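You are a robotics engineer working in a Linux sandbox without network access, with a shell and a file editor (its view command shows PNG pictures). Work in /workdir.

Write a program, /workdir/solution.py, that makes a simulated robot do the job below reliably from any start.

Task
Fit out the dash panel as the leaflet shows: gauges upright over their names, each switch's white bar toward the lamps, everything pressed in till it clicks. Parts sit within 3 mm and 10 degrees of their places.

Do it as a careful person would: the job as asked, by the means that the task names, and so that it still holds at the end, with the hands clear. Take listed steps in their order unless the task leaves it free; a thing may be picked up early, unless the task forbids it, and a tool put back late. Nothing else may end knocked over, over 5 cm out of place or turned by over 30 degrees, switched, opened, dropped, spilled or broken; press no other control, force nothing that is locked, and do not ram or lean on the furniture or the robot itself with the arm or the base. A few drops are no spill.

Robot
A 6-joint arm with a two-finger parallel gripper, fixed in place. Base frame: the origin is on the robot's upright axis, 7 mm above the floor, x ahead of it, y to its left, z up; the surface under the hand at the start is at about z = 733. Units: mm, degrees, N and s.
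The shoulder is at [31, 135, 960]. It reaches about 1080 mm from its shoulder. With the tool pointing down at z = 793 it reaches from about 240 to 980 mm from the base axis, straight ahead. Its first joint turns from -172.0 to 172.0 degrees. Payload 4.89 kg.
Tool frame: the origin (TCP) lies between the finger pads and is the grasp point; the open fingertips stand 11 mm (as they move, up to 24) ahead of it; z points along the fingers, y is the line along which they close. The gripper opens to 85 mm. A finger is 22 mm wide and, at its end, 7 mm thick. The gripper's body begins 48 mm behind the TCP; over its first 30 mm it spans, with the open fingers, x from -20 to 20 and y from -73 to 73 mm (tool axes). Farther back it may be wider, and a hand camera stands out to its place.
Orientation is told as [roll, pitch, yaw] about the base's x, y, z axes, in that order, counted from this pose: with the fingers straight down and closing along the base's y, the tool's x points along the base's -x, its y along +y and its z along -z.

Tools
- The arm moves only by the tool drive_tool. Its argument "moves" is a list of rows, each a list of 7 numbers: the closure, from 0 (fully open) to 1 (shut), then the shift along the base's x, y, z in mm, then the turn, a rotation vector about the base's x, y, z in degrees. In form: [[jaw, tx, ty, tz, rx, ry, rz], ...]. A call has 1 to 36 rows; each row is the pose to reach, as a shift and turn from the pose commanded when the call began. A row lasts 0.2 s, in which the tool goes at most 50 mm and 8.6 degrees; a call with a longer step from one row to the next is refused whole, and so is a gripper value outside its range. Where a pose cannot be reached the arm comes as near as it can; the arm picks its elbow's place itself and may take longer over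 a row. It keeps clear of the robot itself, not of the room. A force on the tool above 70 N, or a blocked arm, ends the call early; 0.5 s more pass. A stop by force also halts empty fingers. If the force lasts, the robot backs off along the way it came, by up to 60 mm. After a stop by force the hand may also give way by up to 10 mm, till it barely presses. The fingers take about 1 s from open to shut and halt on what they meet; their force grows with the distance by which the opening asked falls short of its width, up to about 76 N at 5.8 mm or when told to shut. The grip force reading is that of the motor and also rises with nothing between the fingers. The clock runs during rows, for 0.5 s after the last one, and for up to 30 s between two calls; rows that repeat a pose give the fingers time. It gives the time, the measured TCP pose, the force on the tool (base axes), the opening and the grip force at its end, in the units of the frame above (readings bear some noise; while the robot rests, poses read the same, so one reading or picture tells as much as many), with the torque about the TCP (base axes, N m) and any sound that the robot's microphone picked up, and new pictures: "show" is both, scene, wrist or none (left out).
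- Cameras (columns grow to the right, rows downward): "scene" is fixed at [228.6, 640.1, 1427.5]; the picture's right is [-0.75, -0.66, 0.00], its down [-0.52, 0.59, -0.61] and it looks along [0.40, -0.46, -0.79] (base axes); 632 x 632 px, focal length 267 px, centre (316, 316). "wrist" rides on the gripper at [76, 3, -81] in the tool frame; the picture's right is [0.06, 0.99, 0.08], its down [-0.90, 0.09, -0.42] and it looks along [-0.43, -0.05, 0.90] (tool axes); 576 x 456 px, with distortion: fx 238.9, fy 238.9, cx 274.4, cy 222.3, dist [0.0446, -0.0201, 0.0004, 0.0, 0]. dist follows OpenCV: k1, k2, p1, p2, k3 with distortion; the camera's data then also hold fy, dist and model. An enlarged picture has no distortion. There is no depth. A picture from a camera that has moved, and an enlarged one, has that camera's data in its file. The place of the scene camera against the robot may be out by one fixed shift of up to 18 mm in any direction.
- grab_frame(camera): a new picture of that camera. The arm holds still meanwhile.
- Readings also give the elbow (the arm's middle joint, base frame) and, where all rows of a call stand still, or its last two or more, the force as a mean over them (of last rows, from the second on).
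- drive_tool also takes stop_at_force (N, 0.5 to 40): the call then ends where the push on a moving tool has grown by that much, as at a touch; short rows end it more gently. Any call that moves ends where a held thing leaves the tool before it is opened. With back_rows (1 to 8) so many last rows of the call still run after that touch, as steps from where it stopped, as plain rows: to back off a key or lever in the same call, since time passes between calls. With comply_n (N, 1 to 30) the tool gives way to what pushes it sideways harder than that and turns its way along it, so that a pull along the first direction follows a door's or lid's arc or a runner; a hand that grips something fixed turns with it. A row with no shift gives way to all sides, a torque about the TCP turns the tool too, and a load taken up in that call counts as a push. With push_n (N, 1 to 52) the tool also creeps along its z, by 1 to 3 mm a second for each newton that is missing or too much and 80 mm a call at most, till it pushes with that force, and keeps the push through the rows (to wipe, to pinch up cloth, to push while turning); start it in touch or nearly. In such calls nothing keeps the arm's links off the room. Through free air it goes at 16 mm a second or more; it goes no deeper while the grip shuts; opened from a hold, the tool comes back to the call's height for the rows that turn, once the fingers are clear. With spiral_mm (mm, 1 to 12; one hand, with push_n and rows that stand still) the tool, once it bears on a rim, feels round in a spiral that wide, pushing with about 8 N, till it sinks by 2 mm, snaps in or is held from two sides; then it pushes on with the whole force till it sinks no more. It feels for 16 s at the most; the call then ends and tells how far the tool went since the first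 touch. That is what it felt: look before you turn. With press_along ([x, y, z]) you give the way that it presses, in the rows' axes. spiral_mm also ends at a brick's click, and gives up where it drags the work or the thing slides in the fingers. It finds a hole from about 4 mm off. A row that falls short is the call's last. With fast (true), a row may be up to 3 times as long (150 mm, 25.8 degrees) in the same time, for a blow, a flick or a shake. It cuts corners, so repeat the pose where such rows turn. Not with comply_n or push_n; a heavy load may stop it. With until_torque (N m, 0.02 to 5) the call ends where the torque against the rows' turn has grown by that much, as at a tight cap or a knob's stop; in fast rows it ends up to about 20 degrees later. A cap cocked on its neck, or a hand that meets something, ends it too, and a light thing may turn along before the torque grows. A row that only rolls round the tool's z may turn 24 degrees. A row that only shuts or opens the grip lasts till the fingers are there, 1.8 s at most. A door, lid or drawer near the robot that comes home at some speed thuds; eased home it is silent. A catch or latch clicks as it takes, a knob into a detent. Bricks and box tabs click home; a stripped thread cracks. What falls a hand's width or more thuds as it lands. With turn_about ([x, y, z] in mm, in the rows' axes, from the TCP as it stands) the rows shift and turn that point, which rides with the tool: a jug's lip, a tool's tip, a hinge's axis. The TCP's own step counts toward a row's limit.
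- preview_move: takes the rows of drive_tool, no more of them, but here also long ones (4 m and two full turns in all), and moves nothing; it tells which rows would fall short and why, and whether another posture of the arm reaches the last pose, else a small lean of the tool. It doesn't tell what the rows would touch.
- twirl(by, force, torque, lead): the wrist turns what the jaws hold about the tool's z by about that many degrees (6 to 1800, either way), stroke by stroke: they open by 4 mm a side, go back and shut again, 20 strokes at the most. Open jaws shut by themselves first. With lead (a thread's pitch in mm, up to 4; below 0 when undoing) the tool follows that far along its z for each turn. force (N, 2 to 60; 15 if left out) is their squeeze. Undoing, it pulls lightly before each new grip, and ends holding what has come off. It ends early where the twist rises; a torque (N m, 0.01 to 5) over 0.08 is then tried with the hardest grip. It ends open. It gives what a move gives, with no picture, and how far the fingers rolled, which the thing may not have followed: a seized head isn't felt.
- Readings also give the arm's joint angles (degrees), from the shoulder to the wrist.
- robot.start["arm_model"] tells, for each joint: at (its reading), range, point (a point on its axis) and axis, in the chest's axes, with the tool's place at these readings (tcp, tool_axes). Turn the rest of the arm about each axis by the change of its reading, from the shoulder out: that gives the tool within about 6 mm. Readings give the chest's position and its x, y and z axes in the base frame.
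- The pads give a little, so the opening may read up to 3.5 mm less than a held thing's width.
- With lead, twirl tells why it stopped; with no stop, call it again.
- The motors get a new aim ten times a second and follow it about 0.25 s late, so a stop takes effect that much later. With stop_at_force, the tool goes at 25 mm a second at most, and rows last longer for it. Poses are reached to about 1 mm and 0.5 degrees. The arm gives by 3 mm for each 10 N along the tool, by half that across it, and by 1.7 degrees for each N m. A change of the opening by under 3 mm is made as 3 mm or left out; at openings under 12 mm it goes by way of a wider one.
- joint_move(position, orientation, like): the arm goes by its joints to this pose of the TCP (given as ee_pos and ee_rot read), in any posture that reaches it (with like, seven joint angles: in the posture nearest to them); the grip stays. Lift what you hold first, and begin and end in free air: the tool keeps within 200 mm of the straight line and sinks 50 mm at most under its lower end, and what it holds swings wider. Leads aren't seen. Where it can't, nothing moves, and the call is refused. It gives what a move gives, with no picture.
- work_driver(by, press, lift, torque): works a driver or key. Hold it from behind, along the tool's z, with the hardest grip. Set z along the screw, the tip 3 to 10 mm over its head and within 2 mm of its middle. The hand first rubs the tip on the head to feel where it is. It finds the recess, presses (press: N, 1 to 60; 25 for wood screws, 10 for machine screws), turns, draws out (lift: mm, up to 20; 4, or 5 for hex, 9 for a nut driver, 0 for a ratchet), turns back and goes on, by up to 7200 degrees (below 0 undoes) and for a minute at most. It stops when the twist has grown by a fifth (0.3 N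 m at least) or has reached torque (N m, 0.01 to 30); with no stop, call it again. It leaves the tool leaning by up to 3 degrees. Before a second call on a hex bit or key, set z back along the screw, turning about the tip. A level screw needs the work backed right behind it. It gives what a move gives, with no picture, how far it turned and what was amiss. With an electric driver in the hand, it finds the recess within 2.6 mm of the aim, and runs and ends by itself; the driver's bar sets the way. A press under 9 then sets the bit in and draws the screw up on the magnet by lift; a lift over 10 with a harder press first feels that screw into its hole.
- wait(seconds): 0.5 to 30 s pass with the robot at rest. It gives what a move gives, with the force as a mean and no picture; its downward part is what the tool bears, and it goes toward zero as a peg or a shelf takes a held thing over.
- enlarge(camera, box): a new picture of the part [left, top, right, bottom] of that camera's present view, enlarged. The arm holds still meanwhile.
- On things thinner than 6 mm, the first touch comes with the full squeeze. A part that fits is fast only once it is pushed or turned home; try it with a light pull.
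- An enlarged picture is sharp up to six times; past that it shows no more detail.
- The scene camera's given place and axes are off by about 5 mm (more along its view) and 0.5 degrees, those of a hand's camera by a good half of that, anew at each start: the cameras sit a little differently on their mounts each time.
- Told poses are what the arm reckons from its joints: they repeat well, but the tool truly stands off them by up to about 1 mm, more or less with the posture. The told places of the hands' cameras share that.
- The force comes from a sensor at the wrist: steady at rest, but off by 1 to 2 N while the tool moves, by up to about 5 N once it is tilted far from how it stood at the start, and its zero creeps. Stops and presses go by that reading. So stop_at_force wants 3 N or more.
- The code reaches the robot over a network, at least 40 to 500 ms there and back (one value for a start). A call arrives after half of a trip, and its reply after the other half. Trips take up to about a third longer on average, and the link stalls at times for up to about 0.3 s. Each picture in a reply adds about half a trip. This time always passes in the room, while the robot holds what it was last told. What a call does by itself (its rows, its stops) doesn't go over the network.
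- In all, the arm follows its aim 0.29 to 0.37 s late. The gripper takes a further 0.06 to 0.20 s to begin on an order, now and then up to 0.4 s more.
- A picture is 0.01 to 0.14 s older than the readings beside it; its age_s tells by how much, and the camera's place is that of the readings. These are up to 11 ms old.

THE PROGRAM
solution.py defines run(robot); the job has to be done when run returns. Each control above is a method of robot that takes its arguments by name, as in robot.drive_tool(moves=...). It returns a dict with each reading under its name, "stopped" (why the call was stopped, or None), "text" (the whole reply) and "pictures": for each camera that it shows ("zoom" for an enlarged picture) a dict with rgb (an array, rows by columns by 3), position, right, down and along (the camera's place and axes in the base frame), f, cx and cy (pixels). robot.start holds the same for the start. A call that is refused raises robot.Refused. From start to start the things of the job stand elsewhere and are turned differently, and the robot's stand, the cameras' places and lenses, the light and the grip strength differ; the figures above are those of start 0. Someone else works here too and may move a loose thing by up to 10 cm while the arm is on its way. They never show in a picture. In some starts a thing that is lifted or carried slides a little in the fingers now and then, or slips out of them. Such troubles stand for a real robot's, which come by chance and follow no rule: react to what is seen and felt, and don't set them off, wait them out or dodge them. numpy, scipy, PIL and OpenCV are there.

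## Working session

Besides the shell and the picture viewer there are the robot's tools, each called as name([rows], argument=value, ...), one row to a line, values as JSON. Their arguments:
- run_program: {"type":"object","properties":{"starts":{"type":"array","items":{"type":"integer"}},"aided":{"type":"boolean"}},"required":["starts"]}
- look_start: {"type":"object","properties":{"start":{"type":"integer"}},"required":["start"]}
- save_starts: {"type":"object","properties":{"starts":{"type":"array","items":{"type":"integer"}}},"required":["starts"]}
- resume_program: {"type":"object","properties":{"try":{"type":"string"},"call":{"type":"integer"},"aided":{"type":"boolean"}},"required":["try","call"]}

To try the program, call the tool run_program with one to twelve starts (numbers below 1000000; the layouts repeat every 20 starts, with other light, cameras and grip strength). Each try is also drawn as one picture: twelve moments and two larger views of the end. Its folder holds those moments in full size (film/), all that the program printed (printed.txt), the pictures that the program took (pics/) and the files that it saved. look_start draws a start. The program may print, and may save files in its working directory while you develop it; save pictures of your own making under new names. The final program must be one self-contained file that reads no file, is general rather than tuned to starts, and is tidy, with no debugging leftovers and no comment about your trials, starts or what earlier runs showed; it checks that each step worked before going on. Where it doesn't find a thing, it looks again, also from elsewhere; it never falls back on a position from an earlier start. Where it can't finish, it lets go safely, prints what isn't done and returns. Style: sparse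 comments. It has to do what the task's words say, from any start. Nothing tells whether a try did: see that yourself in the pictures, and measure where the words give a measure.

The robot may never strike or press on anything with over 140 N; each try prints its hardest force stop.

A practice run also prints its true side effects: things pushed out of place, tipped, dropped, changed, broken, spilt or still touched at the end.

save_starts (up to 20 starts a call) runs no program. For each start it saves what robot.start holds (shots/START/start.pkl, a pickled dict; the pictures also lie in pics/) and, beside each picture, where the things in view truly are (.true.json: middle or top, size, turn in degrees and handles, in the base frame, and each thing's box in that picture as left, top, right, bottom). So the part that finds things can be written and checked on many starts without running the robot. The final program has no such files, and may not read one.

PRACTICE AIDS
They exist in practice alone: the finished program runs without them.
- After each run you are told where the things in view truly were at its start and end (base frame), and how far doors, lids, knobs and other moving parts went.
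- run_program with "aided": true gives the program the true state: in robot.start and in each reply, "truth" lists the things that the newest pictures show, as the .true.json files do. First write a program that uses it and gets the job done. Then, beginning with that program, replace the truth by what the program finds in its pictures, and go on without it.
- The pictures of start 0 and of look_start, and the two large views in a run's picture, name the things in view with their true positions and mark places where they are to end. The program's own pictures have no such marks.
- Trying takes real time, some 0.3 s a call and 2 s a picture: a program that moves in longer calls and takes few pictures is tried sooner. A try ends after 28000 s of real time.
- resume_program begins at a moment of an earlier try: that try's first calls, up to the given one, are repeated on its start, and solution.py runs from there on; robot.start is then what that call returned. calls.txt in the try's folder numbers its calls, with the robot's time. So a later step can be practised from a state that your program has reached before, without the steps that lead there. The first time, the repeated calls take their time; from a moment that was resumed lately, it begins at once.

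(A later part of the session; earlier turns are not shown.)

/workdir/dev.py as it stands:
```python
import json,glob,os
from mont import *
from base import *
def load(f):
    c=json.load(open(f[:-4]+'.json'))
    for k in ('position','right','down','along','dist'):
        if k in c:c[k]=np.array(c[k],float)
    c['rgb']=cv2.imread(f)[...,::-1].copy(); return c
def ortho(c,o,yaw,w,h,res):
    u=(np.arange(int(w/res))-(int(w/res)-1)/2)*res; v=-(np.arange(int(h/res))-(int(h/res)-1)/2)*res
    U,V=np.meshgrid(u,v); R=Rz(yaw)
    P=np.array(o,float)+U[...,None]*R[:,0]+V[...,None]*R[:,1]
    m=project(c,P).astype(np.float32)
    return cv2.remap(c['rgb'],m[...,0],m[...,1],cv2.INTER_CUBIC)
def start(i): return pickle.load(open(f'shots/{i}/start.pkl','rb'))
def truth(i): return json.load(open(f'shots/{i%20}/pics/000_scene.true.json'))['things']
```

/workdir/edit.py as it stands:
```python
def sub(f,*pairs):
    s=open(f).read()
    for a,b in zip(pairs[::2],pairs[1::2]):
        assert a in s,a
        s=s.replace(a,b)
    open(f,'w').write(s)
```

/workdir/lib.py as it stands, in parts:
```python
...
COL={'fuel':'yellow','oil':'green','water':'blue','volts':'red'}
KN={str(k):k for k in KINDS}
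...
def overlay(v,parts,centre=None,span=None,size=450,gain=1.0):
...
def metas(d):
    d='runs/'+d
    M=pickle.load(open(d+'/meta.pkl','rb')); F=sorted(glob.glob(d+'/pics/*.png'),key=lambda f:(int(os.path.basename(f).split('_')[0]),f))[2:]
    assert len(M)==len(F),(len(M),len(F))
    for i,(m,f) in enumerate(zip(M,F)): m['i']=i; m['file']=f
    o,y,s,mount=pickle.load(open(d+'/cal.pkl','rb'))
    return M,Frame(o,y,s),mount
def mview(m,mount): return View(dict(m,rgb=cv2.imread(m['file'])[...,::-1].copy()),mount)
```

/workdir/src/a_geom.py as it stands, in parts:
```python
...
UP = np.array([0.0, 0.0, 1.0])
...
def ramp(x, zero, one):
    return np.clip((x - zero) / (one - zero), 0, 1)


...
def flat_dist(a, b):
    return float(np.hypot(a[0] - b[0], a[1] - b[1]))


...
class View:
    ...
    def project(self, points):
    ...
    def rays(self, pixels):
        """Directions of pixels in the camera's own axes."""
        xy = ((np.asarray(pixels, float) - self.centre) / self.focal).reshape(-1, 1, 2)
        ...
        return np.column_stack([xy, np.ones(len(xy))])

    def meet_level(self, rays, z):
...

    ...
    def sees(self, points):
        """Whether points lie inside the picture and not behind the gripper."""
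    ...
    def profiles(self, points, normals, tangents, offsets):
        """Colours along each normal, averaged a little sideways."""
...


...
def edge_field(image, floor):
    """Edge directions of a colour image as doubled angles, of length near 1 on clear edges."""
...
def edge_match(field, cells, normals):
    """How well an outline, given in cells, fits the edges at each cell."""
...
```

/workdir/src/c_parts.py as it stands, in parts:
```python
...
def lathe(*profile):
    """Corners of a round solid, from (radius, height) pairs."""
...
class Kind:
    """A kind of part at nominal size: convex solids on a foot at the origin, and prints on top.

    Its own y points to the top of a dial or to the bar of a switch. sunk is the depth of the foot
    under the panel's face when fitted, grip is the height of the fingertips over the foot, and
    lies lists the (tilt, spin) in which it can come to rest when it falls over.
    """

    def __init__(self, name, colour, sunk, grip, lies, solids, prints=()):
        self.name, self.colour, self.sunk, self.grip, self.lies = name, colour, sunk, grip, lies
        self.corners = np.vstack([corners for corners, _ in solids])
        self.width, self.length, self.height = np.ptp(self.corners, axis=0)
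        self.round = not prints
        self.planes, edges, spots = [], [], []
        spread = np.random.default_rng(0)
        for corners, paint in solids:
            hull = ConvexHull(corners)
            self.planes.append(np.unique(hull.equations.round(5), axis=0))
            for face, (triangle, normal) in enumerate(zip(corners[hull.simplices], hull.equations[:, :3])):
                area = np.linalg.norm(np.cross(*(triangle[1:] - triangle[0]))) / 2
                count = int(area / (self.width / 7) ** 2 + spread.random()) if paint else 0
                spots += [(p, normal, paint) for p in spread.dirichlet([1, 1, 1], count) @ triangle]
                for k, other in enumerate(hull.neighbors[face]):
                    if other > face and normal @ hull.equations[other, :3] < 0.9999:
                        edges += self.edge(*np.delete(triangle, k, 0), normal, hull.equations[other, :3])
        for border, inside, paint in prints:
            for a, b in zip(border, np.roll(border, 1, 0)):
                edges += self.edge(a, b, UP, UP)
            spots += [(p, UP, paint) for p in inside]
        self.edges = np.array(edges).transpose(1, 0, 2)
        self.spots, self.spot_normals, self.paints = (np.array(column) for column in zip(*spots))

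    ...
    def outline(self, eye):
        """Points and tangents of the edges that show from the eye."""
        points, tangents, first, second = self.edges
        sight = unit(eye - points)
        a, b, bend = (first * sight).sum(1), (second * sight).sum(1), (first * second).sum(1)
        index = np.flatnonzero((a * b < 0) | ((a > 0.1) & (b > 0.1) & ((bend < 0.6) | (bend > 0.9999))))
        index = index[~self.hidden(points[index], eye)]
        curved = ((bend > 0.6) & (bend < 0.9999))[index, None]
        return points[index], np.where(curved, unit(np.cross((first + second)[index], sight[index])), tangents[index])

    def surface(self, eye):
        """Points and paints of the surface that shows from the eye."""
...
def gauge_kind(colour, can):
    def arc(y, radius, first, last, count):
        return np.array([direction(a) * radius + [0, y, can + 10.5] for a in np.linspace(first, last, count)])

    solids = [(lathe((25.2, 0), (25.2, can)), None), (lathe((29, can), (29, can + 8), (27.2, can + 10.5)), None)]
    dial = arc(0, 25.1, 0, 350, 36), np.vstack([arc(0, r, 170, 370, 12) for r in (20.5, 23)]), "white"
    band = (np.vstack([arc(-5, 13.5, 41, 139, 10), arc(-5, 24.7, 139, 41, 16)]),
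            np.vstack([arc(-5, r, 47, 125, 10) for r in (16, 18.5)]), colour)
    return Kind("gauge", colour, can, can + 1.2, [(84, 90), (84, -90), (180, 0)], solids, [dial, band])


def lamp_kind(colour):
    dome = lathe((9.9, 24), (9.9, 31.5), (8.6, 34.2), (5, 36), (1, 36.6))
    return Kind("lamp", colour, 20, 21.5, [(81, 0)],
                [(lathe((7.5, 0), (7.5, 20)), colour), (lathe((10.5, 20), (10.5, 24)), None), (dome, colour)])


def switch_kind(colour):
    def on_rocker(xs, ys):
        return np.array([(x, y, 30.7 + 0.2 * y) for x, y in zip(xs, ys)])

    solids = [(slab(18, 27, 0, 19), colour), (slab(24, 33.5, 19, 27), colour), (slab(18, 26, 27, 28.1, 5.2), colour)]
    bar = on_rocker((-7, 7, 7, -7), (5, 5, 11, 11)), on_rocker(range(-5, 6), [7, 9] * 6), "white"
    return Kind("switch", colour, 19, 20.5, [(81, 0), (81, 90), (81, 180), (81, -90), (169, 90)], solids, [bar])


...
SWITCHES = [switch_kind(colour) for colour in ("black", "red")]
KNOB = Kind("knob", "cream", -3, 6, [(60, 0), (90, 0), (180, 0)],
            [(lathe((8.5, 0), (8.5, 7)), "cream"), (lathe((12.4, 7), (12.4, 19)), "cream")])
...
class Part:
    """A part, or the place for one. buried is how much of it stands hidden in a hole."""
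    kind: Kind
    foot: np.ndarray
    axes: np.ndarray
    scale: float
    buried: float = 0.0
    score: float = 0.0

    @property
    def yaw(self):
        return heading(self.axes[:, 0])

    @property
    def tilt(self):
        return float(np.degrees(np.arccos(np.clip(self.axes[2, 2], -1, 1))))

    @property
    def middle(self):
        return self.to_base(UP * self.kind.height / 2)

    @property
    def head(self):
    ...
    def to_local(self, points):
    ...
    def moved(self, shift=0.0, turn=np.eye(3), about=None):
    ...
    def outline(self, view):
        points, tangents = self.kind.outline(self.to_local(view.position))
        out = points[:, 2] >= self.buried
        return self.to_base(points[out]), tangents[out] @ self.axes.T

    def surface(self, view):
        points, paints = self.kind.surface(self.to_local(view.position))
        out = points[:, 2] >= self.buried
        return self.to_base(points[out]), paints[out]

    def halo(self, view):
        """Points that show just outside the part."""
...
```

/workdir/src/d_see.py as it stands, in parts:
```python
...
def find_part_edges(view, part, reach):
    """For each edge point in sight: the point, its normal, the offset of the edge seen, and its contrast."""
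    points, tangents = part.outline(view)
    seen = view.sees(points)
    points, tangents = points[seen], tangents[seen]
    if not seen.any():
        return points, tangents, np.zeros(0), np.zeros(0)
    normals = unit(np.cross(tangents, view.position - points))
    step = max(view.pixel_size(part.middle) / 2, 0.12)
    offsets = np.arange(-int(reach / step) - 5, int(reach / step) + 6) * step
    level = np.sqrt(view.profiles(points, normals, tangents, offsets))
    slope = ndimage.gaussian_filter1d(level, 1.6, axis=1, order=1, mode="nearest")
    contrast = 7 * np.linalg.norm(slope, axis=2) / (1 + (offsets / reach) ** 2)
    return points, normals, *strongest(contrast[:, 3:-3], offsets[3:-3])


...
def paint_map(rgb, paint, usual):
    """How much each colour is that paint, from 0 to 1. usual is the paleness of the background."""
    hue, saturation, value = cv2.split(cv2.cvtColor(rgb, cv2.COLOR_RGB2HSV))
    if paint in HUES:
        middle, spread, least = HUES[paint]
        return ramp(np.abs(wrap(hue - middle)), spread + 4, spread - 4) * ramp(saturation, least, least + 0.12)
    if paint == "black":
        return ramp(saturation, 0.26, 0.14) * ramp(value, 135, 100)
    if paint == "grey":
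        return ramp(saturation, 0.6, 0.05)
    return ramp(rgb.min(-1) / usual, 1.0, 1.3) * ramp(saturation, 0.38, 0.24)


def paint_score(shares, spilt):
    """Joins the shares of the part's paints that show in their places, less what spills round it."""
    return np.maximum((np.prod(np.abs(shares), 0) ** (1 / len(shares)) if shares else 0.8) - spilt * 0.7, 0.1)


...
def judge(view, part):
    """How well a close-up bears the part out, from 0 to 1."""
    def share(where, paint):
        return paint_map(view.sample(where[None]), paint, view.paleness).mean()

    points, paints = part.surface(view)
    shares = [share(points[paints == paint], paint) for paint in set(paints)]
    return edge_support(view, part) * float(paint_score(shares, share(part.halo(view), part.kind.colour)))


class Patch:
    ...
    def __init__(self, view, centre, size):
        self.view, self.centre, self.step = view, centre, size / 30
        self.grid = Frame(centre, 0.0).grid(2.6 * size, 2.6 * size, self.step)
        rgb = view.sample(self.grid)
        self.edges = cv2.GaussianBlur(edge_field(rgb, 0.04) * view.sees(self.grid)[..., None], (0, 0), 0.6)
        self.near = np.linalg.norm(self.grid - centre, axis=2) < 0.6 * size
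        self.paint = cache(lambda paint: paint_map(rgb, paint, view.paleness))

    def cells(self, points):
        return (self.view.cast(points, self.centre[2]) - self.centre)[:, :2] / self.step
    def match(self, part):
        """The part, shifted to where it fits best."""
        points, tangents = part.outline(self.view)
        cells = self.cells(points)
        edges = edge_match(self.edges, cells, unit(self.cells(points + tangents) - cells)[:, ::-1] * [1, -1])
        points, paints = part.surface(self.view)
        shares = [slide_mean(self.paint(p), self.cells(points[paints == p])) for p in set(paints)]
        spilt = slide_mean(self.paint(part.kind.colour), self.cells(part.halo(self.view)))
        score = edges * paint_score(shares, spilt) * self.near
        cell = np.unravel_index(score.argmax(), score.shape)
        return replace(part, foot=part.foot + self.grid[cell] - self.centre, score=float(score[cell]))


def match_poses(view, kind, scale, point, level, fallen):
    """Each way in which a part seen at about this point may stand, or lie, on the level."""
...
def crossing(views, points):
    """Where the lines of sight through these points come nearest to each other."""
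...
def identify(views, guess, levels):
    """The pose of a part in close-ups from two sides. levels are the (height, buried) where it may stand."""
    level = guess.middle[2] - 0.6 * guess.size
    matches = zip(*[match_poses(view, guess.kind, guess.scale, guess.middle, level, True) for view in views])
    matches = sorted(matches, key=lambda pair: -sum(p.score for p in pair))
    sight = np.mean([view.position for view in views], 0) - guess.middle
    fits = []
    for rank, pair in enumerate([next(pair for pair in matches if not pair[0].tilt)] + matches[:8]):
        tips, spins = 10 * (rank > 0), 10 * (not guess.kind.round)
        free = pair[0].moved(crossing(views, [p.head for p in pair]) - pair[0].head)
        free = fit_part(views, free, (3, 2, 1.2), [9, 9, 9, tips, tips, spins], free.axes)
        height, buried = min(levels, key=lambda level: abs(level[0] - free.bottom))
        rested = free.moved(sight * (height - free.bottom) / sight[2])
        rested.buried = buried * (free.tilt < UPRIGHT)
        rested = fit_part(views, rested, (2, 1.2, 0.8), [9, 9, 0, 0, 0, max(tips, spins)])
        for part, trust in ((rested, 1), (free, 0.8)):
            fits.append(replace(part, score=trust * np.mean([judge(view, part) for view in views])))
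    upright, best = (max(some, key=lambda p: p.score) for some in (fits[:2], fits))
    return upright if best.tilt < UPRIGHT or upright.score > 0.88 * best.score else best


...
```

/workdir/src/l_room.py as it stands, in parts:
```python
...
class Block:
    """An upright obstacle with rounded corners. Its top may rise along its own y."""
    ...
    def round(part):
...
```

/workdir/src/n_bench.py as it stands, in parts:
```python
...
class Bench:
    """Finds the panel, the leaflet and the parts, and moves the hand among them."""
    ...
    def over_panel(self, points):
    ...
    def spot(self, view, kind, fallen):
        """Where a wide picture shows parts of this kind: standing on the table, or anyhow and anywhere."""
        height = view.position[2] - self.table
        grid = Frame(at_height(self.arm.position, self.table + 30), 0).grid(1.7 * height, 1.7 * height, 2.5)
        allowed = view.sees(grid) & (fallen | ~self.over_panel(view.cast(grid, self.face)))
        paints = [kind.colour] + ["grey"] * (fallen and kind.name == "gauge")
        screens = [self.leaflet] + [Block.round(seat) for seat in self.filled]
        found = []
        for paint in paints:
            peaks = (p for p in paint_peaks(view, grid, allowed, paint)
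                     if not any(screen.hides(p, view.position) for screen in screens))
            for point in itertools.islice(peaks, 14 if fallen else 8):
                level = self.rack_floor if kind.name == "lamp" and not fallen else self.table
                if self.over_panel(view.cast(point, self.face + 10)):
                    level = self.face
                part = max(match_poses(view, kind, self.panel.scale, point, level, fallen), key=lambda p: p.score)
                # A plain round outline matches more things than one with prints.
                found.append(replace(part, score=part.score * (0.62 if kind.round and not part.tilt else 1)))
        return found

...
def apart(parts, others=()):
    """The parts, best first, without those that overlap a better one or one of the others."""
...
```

View /workdir/v/a.png

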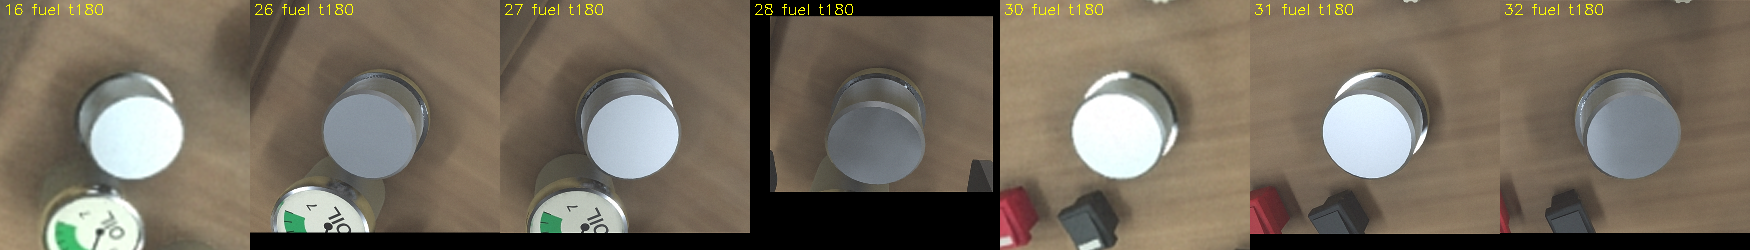

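```bash
cd /workdir && python - <<'EOF'
from edit import sub
sub('src/c_parts.py',
'''    lies lists the (tilt, spin) in which it can come to rest when it falls over.
    """
''','''    lies lists the (tilt, spin) in which it may end up when it falls. fallen is what it looks like then.
    """
''',
'''        self.round = not prints
''','''        self.round, self.fallen = not any(paint for _, _, paint in prints), self
''',
'''            spots += [(p, UP, paint) for p in inside]
''','''            spots += [(p, UP, paint) for p in inside]
''',
'''    solids = [(lathe((25.2, 0), (25.2, can)), None), (lathe((29, can), (29, can + 8), (27.2, can + 10.5)), None)]
''','''    body, bezel = lathe((25.2, 0), (25.2, can)), lathe((29, can), (29, can + 8), (27.2, can + 10.5))
''',
'''    return Kind("gauge", colour, can, can + 1.2, [(84, 90), (84, -90), (180, 0)], solids, [dial, band])
''','''    lies = [(tilt, 0) for tilt in (30, 57, 84, 115, 145, 180)]
    kind = Kind("gauge", colour, can, can + 1.2, lies, [(body, None), (bezel, None)], [dial, band])
    kind.fallen = Kind("gauge", "steel", can, can + 1.2, lies, [(body, "steel"), (bezel, None)], [(dial[0], [], None)])
    return kind
''',
'''    return Kind("lamp", colour, 20, 21.5, [(81, 0)],
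''','''    return Kind("lamp", colour, 20, 21.5, [(tilt, 0) for tilt in (28, 55, 81, 112, 145)],
''',
'''    return Kind("switch", colour, 19, 20.5, [(81, 0), (81, 90), (81, 180), (81, -90), (169, 90)], solids, [bar])
''','''    lies = [(169, 90), *itertools.product((25, 52, 81, 112), (0, 90, 180, -90))]
    return Kind("switch", colour, 19, 20.5, lies, solids, [bar])
''',
'[(60, 0), (90, 0), (180, 0)]','[(tilt, 0) for tilt in (30, 58, 84, 120, 150, 180)]',
'''    @property
    def bottom(self):''','''    @property
    def looks(self):
        return self.kind.fallen if self.tilt > 22 else self.kind

    @property
    def bottom(self):''',
'self.kind.outline(self.to_local','self.looks.outline(self.to_local','self.kind.surface(self.to_local','self.looks.surface(self.to_local')
sub('src/d_see.py','''    if paint == "grey":
        return ramp(saturation, 0.6, 0.05)
''','''    if paint == "steel":
        return ramp(rgb[..., 2] / (rgb[..., 0] + 1), 0.83, 0.95) * ramp(saturation, 0.4, 0.3)
''','share(part.halo(view), part.kind.colour)','share(part.halo(view), part.looks.colour)',
'self.paint(part.kind.colour)','self.paint(part.looks.colour)',
"tips, spins = 10 * (rank > 0), 10 * (not guess.kind.round)","tips, spins = 10 * (rank > 0), 10 * (not pair[0].looks.round)")
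sub('src/n_bench.py','''paints = [kind.colour] + ["grey"] * (fallen and kind.name == "gauge")''','''paints = {kind.colour, kind.fallen.colour if fallen else kind.colour}''')
EOF
cat > t5.py <<'EOF'
from lib import *
import sys
def bench_for(m,panel,mount,run):
    S=pickle.load(open(f'runs/{run}/states.pkl','rb')); k=max([n for n in S if n<=m['n']] or [min(S)]); s=S[k]
    class A: position=m['hand'][0]
    b=Bench(A); dec=lambda e:Part(KN[e[0]],*e[1:])
    b.panel=panel; b.mount=mount; b.fixtures=[Block(**f) for f in s['fixtures']]; b.leaflet=[f for f in b.fixtures if f.slope][0]
    b.seats=[dec(e) for e in s['seats']]; b.filled={x for x,f in zip(b.seats,s['filled']) if f}; b.loose=[dec(e) for e in s['loose']]; b.ground=s['ground']
    return b
def kind_of(t):
    w=t['name'].split(); return KN.get(COL.get(w[0],w[0])+' '+w[-1])
if __name__=='__main__':
  for run in sys.argv[2:]:
    M,panel,mount=metas(run); seen={}
    for m in M:
        if m['cam']!='wrist': continue
        for t in m['truth'] or []:
            k=kind_of(t)
            if k and sys.argv[1] in str(k) and t['tilt']>20 and flat_dist(t['centre'],m['hand'][0])<200 and t['centre'][2]>700:
                key=(t['name'],tuple(np.round(np.array(t['centre'])/25)))
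                if seen.get(key,0)>=2: continue
                v=mview(m,mount); c=np.array(t['centre'])
                if not v.sees(c): continue
                seen[key]=seen.get(key,0)+1
                b=bench_for(m,panel,mount,run); t0=time.time(); r=apart(b.spot(v,k,True))
                print(m['i'],k,t['tilt'],panel.to_local(c).round(),f'{time.time()-t0:.0f}s',' '.join(('*' if flat_dist(p.middle,c)<k.width*.5 else '')+f'{p.score:.2f}/t{p.tilt:.0f}' for p in r[:6]))
EOF
python t5.py gauge 016_start11 016_start12
```

```text
16 yellow gauge 53 [-195.   24.    0.] 7s 0.50/t145 0.40/t145 *0.29/t180 0.26/t30 0.25/t30 0.22/t30
97 yellow gauge 53 [-195.   24.    0.] 8s 0.61/t30 0.50/t30 0.44/t30 *0.38/t57 0.24/t115 0.23/t57
101 yellow gauge 84 [-268.  -20.  -39.] 6s 0.51/t30 0.50/t145 0.46/t145 *0.39/t180 0.26/t115 0.25/t115
106 yellow gauge 84 [-277.  -23.  -38.] 7s 0.40/t145 *0.32/t57 0.31/t84 0.27/t30 0.26/t30 0.21/t30
106 green gauge 86 [-272.   59.  -39.] 8s 0.41/t84 0.33/t57 0.31/t30 *0.29/t145 0.25/t30 0.23/t115
127 green gauge 86 [-272.   59.  -39.] 9s 0.42/t145 0.32/t145 0.26/t30 0.26/t30 *0.24/t84 0.24/t30
156 green gauge 86 [-251.   35.  -38.] 8s 0.48/t145 0.42/t30 0.29/t84 *0.29/t84 0.23/t145 0.23/t115
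161 green gauge 86 [-250.   34.  -39.] 8s 0.47/t30 *0.31/t84 0.28/t84 0.28/t115 0.23/t57 0.19/t115
170 yellow gauge 83 [-227.  -34.  -39.] 7s 0.61/t30 *0.27/t84 0.25/t30 0.25/t115 0.25/t30 0.24/t30
225 yellow gauge 83 [-227.  -34.  -39.] 7s *0.39/t57 0.29/t30 0.28/t115 0.26/t30 0.23/t145 0.16/t30
679 green gauge 86 [366.   2. -39.] 8s *0.41/t30 0.30/t145 0.22/t30 0.21/t180 0.20/t30 0.20/t84
16 yellow gauge 180 [-276.   -2.  -46.] 7s *0.75/t145 0.52/t145 0.50/t145 0.27/t30 0.27/t30 0.23/t57
25 yellow gauge 180 [-276.   -2.  -46.] 7s 0.67/t30 *0.38/t30 0.32/t30 0.28/t30 0.22/t57 0.10/t30
30 yellow gauge 180 [340. -59. -46.] 10s *0.75/t145 0.31/t57 0.30/t145 0.23/t30 0.20/t30 0.20/t57
34 yellow gauge 180 [384. -95. -46.] 10s *0.69/t145 0.32/t57 0.30/t57 0.27/t30 0.24/t30 0.21/t30
39 yellow gauge 180 [341. -58. -46.] 11s *0.76/t145 0.33/t57 0.30/t145 0.24/t30 0.21/t30 0.20/t30
44 yellow gauge 84 [302. -62. -39.] 13s *0.36/t180 0.26/t30 0.26/t30 0.25/t57 0.20/t30 0.19/t57
```

```bash
cd /workdir && python - <<'EOF'
from t5 import *
ims=[]
for run,ids in (('016_start11',(127,170,679)),('016_start12',(44,))):
    M,panel,mount=metas(run)
    for i in ids:
        m=M[i]; v=mview(m,mount); b=bench_for(m,panel,mount,run); r=apart(b.spot(v,KN['green gauge'],True))[:6]
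        im=overlay(v,r)
        for p in r: cv2.putText(im,f'{p.score:.2f}',tuple(int(x) for x in v.project(p.middle)),0,0.5,(255,255,0),1)
        pm=(paint_map(v.image,'steel',1)*255).astype(np.uint8)
        ims.append(np.vstack([im,np.dstack([pm]*3)]))
cv2.imwrite('v/a.png',cv2.resize(np.hstack(ims),None,fx=.8,fy=.8,interpolation=cv2.INTER_AREA)[...,::-1])
EOF
```

```text
(no output)
```

View /workdir/v/a.png

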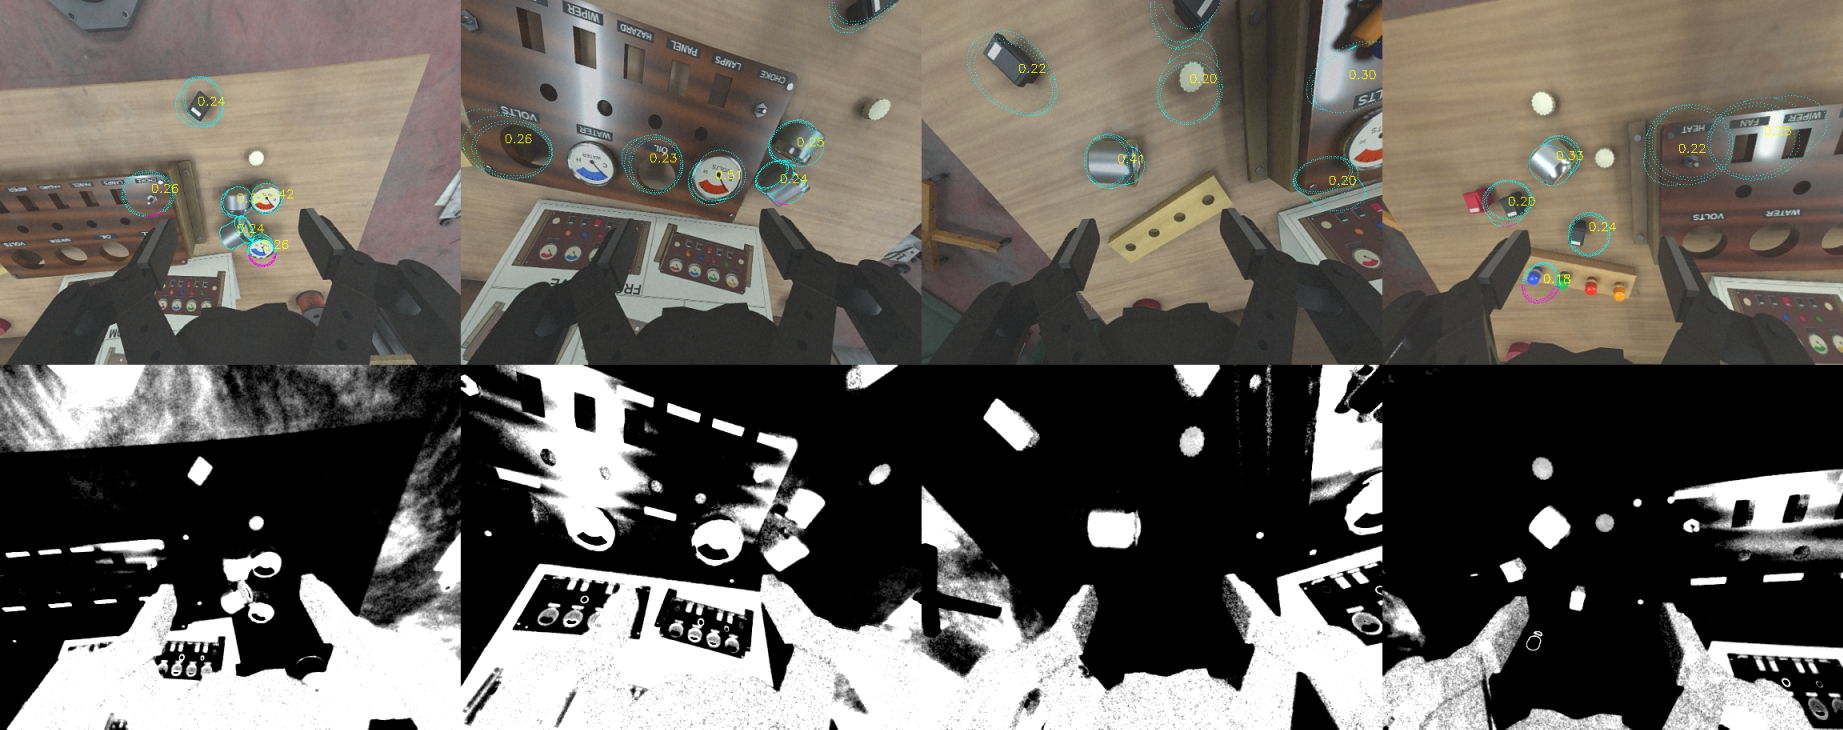

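```bash
cd /workdir && python - <<'EOF'
from edit import sub
sub('src/c_parts.py','''[(body, "steel"), (bezel, None)], [(dial[0], [], None)])''','''[(body, "steel"), (bezel, None)], [blank])''',
'''    lies = [(tilt, 0) for tilt in (30, 57, 84, 115, 145, 180)]
''','''    blank = dial[0], np.vstack([arc(0, r, 0, 340, r) for r in (6, 14, 22)]), "steel"
    lies = [(tilt, 0) for tilt in (30, 57, 84, 115, 145, 180)]
''','not any(paint for _, _, paint in prints), self','all(paint == colour for _, _, paint in prints), self')
sub('src/d_see.py','''        self.edges = cv2.GaussianBlur(edge_field(rgb, 0.04) * view.sees(self.grid)[..., None], (0, 0), 0.6)
''','''        seen = view.sees(self.grid)[..., None]
''','''        self.paint = cache(lambda paint: paint_map(rgb, paint, view.paleness))
''','''        self.paint = cache(lambda paint: paint_map(rgb, paint, view.paleness))
        self.edges = cache(lambda looks: cv2.GaussianBlur(edge_field(with_sheen(rgb, looks), 0.04) * seen, (0, 0), 0.6))
''','edge_match(self.edges, cells,','edge_match(self.edges(part.looks), cells,',
'''def paint_score(''','''def with_sheen(rgb, looks):
    """Bare steel may be as bright as the wood round it, so it gets a channel of its own."""
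    return np.dstack([rgb, 15 + 40 * paint_map(rgb, "steel", None)]) if looks.colour == "steel" else rgb


def paint_score(''',
'level = np.sqrt(view.profiles(points, normals, tangents, offsets))','level = np.sqrt(with_sheen(view.profiles(points, normals, tangents, offsets), part.looks))',
'if shares else 0.8)','if shares else 0.5)')
EOF
python t5.py gauge 016_start11 016_start12
cat > t6.py <<'EOF'
from t5 import *
ims=[]
for run in sys.argv[2:]:
    M,panel,mount=metas(run); seen={}; table=panel.origin[2]-66*panel.scale
    i=0
    while i<len(M)-1:
        m,m2=M[i],M[i+1]; i+=1
        if not('inspect' in m['who'] and 'inspect' in m2['who']): continue
        i+=1
        if sys.argv[1] not in m['tag']: continue
        k=KN[m['tag'].split(' ',1)[1].strip()]
        V=[mview(x,mount) for x in (m,m2)]
        c=crossing(V,[v.meet_level(v.rays([np.array(v.rgb.shape[1::-1])/2]),table)[0] for v in V])
        key=(str(k),tuple(np.round(c[:2]/40)))
        if key in seen: continue
        seen[key]=1
        T=[t for t in (m['truth'] or []) if kind_of(t) and kind_of(t).name==k.name]
        t=min(T,key=lambda t:flat_dist(t['centre'],c),default=None)
        g=Part(k,c,np.eye(3),panel.scale); g=g.moved(c-g.middle); t0=time.time()
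        b=bench_for(m,panel,mount,run)
        r=identify(V,g,[(panel.origin[2],0)] if b.over_panel(c) else [(table,0),(table+20,0),(panel.origin[2],0)])
        print(m['i'],k,panel.to_local(c).round(),f'{time.time()-t0:.0f}s s{r.score:.2f} t{r.tilt:.0f}',(str(kind_of(t)),t['tilt'],(r.middle-t['centre']).round()) if t and flat_dist(t['centre'],c)<40 else '')
        im=overlay(V[0],[r],c,k.width*2.3,220); cv2.putText(im,f"{m['i']} {r.score:.2f}",(3,14),0,0.5,(255,255,0),1); ims.append(im)
ims=ims[:40]; ims+=[0*ims[0]]*(-len(ims)%8)
cv2.imwrite('v/a.png',np.vstack([np.hstack(ims[i:i+8]) for i in range(0,len(ims),8)])[...,::-1])
EOF
python t6.py gauge 016_start11 016_start12
```

```text
16 yellow gauge 53 [-195.   24.    0.] 8s 0.63/t30 0.49/t145 *0.43/t30 0.22/t115 0.17/t115 0.15/t84
97 yellow gauge 53 [-195.   24.    0.] 8s 0.80/t30 0.60/t30 0.58/t30 *0.35/t0 0.25/t115 0.23/t57
101 yellow gauge 84 [-268.  -20.  -39.] 7s 0.66/t30 0.60/t30 0.59/t30 *0.51/t180 0.27/t115 0.26/t115
106 yellow gauge 84 [-277.  -23.  -38.] 7s 0.53/t57 *0.40/t180 0.38/t145 0.22/t115 0.20/t84 0.18/t115
106 green gauge 86 [-272.   59.  -39.] 8s 0.50/t84 *0.37/t84 0.35/t180 0.25/t145 0.23/t115 0.18/t115
127 green gauge 86 [-272.   59.  -39.] 8s 0.45/t145 0.39/t145 *0.31/t84 0.25/t57 0.23/t145 0.18/t180
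156 green gauge 86 [-251.   35.  -38.] 8s 0.64/t30 0.50/t30 *0.42/t84 0.30/t84 0.25/t115 0.24/t145
161 green gauge 86 [-250.   34.  -39.] 9s 0.54/t30 0.30/t84 0.29/t115 *0.29/t84 0.23/t57 0.22/t145
170 yellow gauge 83 [-227.  -34.  -39.] 8s 0.63/t30 0.29/t145 *0.27/t30 0.18/t115 0.14/t145 0.12/t115
225 yellow gauge 83 [-227.  -34.  -39.] 8s *0.34/t145 0.31/t57 0.29/t115 0.23/t145 0.20/t180 0.19/t57
679 green gauge 86 [366.   2. -39.] 8s *0.47/t145 0.29/t145 0.21/t145 0.21/t180 0.16/t145 0.12/t115
16 yellow gauge 180 [-276.   -2.  -46.] 8s *0.81/t30 0.61/t30 0.54/t145 0.21/t57 0.20/t180 0.17/t84
25 yellow gauge 180 [-276.   -2.  -46.] 8s 0.72/t30 *0.37/t145 0.23/t145 0.16/t180 0.13/t145 0.09/t115
30 yellow gauge 180 [340. -59. -46.] 10s *0.81/t145 0.31/t57 0.16/t145 0.15/t57 0.14/t115 0.07/t84
34 yellow gauge 180 [384. -95. -46.] 10s *0.78/t145 0.33/t57 0.17/t115 0.14/t57 0.13/t84 0.07/t84
39 yellow gauge 180 [341. -58. -46.] 11s *0.83/t145 0.30/t57 0.19/t145 0.14/t57 0.13/t84 0.07/t84
44 yellow gauge 84 [302. -62. -39.] 12s *0.44/t180 0.27/t84 0.17/t115 0.16/t57 0.15/t84 0.07/t84
12 yellow gauge [-245.  -44.  -50.] 2s s0.68 t0 ('yellow gauge', 0, array([-0., -0., -0.]))
17 yellow gauge [-133.   30.   22.] 1s s0.16 t33 
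19 yellow gauge [-191.   40.  -51.] 1s s0.34 t117 ('yellow gauge', 53, array([  5.,  -9., -14.]))
21 yellow gauge [-137.  -60.   23.] 1s s0.11 t83 
24 yellow gauge [154.  38.  21.] 2s s0.16 t145 
26 yellow gauge [186. -72. -43.] 1s s0.15 t85 
30 yellow gauge [154. -54.  21.] 1s s0.15 t87 
32 yellow gauge [116. -97.  23.] 1s s0.12 t59 
34 yellow gauge [117.  35.  15.] 1s s0.20 t55 
47 yellow gauge [  18. -102.   23.] 1s s0.08 t83 
64 yellow gauge [158. -92.  15.] 1s s0.13 t58 
70 yellow gauge [ 22. -86.  23.] 1s s0.09 t29 
91 yellow gauge [ 232. -112.  -51.] 1s s0.16 t84 
98 green gauge [-245.   42.  -42.] 2s s0.72 t0 ('green gauge', 0, array([-0.,  0., -0.]))
102 green gauge [-250.   48.  -45.] 2s s0.75 t0 ('green gauge', 0, array([-1., -0., -0.]))
107 green gauge [-142.   38.   23.] 1s s0.09 t146 
109 green gauge [-161.   -4.   22.] 2s s0.08 t59 
111 green gauge [-345.  105.  -43.] 2s s0.39 t27 ('blue gauge', 0, array([ 9.,  4., -0.]))
114 green gauge [217.  74. -44.] 2s s0.04 t83 
116 green gauge [164.  36.  22.] 2s s0.13 t147 
118 green gauge [ 232. -113.  -44.] 2s s0.13 t116 
121 green gauge [159. -98.  20.] 2s s0.08 t146 
123 green gauge [ 96. -57.  23.] 2s s0.13 t32 
125 green gauge [300. 128. -45.] 2s s0.03 t87 
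128 green gauge [-184.  -83.  -44.] 2s s0.05 t178 
130 green gauge [-181.   29.  -45.] 2s s0.11 t85 
132 green gauge [-93. -87.  23.] 2s s0.15 t145 
135 green gauge [-231.  159.  -42.] 2s s0.26 t88 
142 green gauge [ -53. -103.   24.] 2s s0.07 t116 
144 green gauge [-117. -112.   22.] 2s s0.14 t115 
146 green gauge [124. -85.  24.] 2s s0.20 t89 
152 blue gauge [-319.   89.  -45.] 2s s0.76 t0 ('blue gauge', 0, array([-1.,  0., -0.]))
157 blue gauge [-300.   85.  -46.] 2s s0.77 t0 ('blue gauge', 0, array([-1., -0., -0.]))
162 red gauge [-331.  -27.  -50.] 1s s0.73 t0 ('red gauge', 0, array([ 0.,  0., -0.]))
171 red gauge [-107.   14.   18.] 1s s0.77 t0 ('red gauge', 0, array([-0., -0., -1.]))
255 yellow gauge [150.  -9.  13.] 1s s0.12 t57 
264 yellow gauge [33. 39. 15.] 1s s0.36 t149 ('blue gauge', 0, array([ 4.,  1., 11.]))
266 yellow gauge [ 6. -7. 21.] 1s s0.13 t30 
268 yellow gauge [-43.  -8.  22.] 1s s0.11 t146 
275 green gauge [137.  48.  19.] 1s s0.31 t55 ('red gauge', 0, array([ 8., -3., 28.]))
277 green gauge [156.  -6.  21.] 2s s0.16 t116 
280 green gauge [ 197. -100.   20.] 2s s0.09 t143 
284 green gauge [217.  62. -43.] 2s s0.10 t58 
287 green gauge [-225.  -36.  -44.] 1s s0.34 t179 ('yellow gauge', 83, array([ 0.,  2., -0.]))
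289 green gauge [-164. -101.   21.] 2s s0.09 t146 
298 green gauge [-204.   18.  -43.] 1s s0.35 t144 
304 green gauge [-203.  -10.   23.] 1s s0.34 t145 ('yellow gauge', 83, array([69.,  7., 10.]))
341 green gauge [-259.   -4.  -46.] 1s s0.34 t83 
348 green gauge [ 53. -99.  22.] 1s s0.10 t59 
350 green gauge [ -37. -108.   21.] 1s s0.05 t114 
353 green gauge [159. -14.  23.] 1s s0.12 t83 
447 yellow gauge [ -9. -17.  23.] 1s s0.09 t85 
449 yellow gauge [-59. -11.  22.] 1s s0.17 t84 
461 yellow gauge [107. -66.  23.] 1s s0.23 t84 
468 yellow gauge [-53. 167. -42.] 1s s0.20 t84 
480 yellow gauge [106. -66.  23.] 1s s0.22 t112 
506 green gauge [-154.  -76.   22.] 1s s0.11 t144 
508 green gauge [-225. -192.  -45.] 1s s0.15 t81 
517 green gauge [46. 37. 21.] 1s s0.31 t148 ('blue gauge', 0, array([-1., -3., 20.]))
519 green gauge [-6. 28. 21.] 1s s0.20 t145 
568 green gauge [-125. -101.   22.] 1s s0.15 t112 
666 green gauge [-197.    2.   23.] 2s s0.17 t85 
680 green gauge [367.  -9. -45.] 1s s0.43 t118 ('green gauge', 86, array([-3., -0., 10.]))
834 yellow gauge [-26.  34.  14.] 1s s0.36 t147 ('green gauge', 0, array([ 3., -0., 13.]))
846 yellow gauge [-230.  -36.  -50.] 1s s0.36 t32 ('yellow gauge', 83, array([ 1., -5.,  3.]))
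853 yellow gauge [-118.   42.   21.] 1s s0.14 t85 
942 yellow gauge [-46. -54.  23.] 1s s0.27 t83 
12 yellow gauge [-272.  -82.  -51.] 1s s0.79 t0 ('yellow gauge', 0, array([-1.,  0.,  1.]))
17 yellow gauge [-142.   28.   24.] 1s s0.07 t56 
19 yellow gauge [-122.  -81.   24.] 1s s0.08 t84 
21 yellow gauge [-370.  -76.  -50.] 2s s0.50 t26 ('red gauge', 0, array([2., 4., 7.]))
26 yellow gauge [-275.   -8.  -50.] 1s s0.67 t178 ('yellow gauge', 180, array([-1.,  1.,  2.]))
31 yellow gauge [340. -63. -51.] 1s s0.79 t178 ('yellow gauge', 180, array([-1.,  1.,  2.]))
35 yellow gauge [381. -99. -49.] 1s s0.78 t178 ('yellow gauge', 180, array([-0.,  1.,  2.]))
45 yellow gauge [306. -63. -48.] 1s s0.65 t83 ('yellow gauge', 84, array([0., 1., 1.]))
55 green gauge [-280.   48.  -44.] 1s s0.77 t0 ('green gauge', 0, array([-1.,  0.,  0.]))
60 green gauge [-254.   57.  -45.] 2s s0.82 t0 ('green gauge', 0, array([-1., -0.,  0.]))
65 blue gauge [-373.   73.  -47.] 2s s0.79 t0 ('blue gauge', 0, array([-1.,  0.,  1.]))
70 blue gauge [-110.   58.   19.] 1s s0.63 t0 ('blue gauge', 0, array([ 1.,  1., -1.]))
75 red gauge [-297. -146.  -46.] 2s s0.78 t0 ('red gauge', 0, array([-1., -0.,  1.]))
80 red gauge [-257. -134.  -49.] 1s s0.78 t0 ('red gauge', 0, array([-1., -0.,  1.]))
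```

```bash
cd /workdir && python - <<'EOF'
from t5 import *
M,panel,mount=metas('016_start11'); table=panel.origin[2]-66*panel.scale
ims=[]
for i,kn in ((680,'green gauge'),(681,'green gauge'),(287,'yellow gauge'),(288,'yellow gauge')):
    m=M[i]; v=mview(m,mount); k=KN[kn]
    c=np.array([t['centre'] for t in m['truth'] if kind_of(t) is k][0])
    P=match_poses(v,k,panel.scale,c,table,True)
    print(i,{round(t):round(max(p.score for p in P if abs(p.tilt-t)<1),2) for t in (0,30,57,84,115,145,180)})
    p=max([p for p in P if abs(p.tilt-84)<1],key=lambda p:p.score); q=max(P,key=lambda p:p.score)
    ims.append(np.vstack([overlay(v,[p],c,110,400),overlay(v,[q],c,110,400)]))
cv2.imwrite('v/a.png',np.hstack(ims)[...,::-1])
EOF
```

```text
680 {0: 0.04, 30: 0.45, 57: 0.28, 84: 0.4, 115: 0.41, 145: 0.45, 180: 0.36}
681 {0: 0.04, 30: 0.46, 57: 0.29, 84: 0.46, 115: 0.46, 145: 0.41, 180: 0.38}
287 {0: 0.04, 30: 0.31, 57: 0.22, 84: 0.26, 115: 0.28, 145: 0.34, 180: 0.39}
288 {0: 0.03, 30: 0.25, 57: 0.23, 84: 0.28, 115: 0.26, 145: 0.27, 180: 0.27}
```

View /workdir/v/a.png

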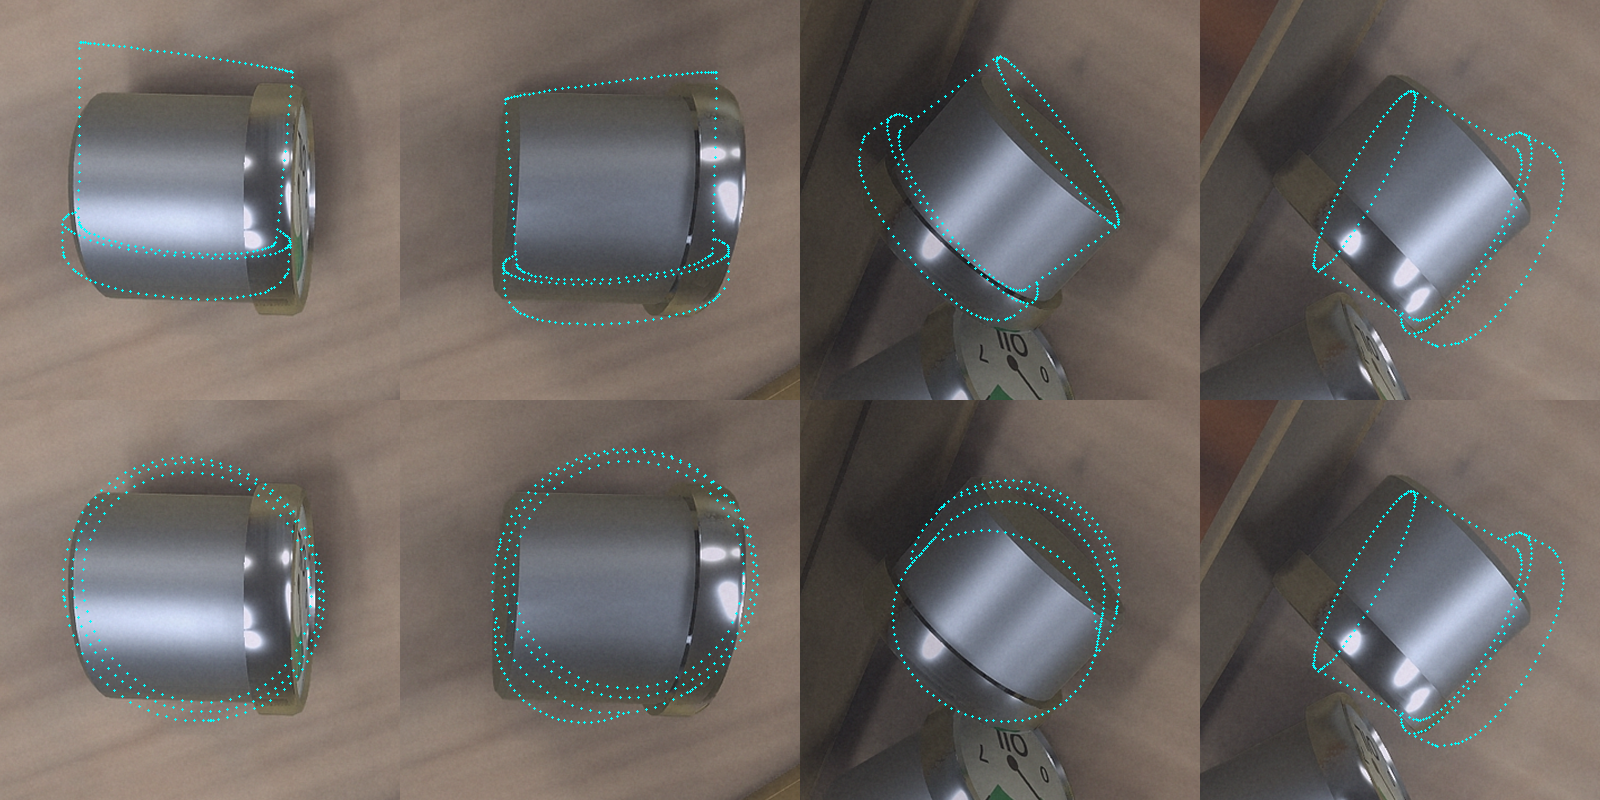

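```bash
cd /workdir && python - <<'EOF'
from edit import sub
sub('src/c_parts.py','''    body, bezel = lathe((25.2, 0), (25.2, can)), lathe((29, can), (29, can + 8), (27.2, can + 10.5))
''','''    body = lathe((23.4, 0), (25.2, 1.8), (25.2, can))
    bezel = lathe((29, can), (29, can + 8), (27.2, can + 10.5))
''','(bend < 0.6)','(bend < 0.75)','(bend > 0.6)','(bend > 0.75)')
sub('src/d_see.py','''+ matches[:8]):
''','''+ matches[:120]):
        if rank > 8 and (fits[0].score > 0.52 or not 0.22 < max(p.score for p in fits) < 0.66):
            break
''')
EOF
cat > t7.py <<'EOF'
from t5 import *
ims=[]
for run,cases in (('016_start11',((17,'yellow gauge'),(19,'yellow gauge'),(287,'yellow gauge'),(294,'green gauge'),(680,'green gauge'),(846,'yellow gauge'),(162,'yellow gauge'))),('016_start12',((45,'yellow gauge'),(26,'yellow gauge')))):
  M,panel,mount=metas(run); table=panel.origin[2]-66*panel.scale
  for i,kn in cases:
    m=M[i]; V=[mview(x,mount) for x in M[i:i+2]]; k=KN[kn]
    t=[t for t in m['truth']+M[i+1]['truth'] if kind_of(t) is k][0]; c=np.array(t['centre'])
    g=Part(k,c,np.eye(3),panel.scale); g=g.moved(c-g.middle); t0=time.time()
    r=identify(V,g,[(table,0),(table+20,0),(panel.origin[2],0)])
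    print(i,f'{time.time()-t0:.0f}s s{r.score:.2f} t{r.tilt:.0f}',t['tilt'],(r.middle-c).round())
    ims.append(np.vstack([overlay(v,[r],c,100,210) for v in V]))
cv2.imwrite('v/a.png',np.hstack(ims)[...,::-1])
EOF
python t7.py
```

```text
17 6s s0.48 t55 53 [-0. -1.  1.]
19 7s s0.45 t55 53 [-0. -1.  0.]
287 7s s0.61 t84 83 [0. 1. 1.]
294 6s s0.64 t86 86 [ 0. -0. -0.]
680 4s s0.70 t86 86 [0. 0. 1.]
846 1s s0.72 t83 83 [0. 1. 0.]
162 6s s0.60 t84 84 [ 1.  1. -0.]
45 1s s0.72 t84 84 [0. 1. 1.]
26 1s s0.68 t178 180 [-1.  1.  2.]
```

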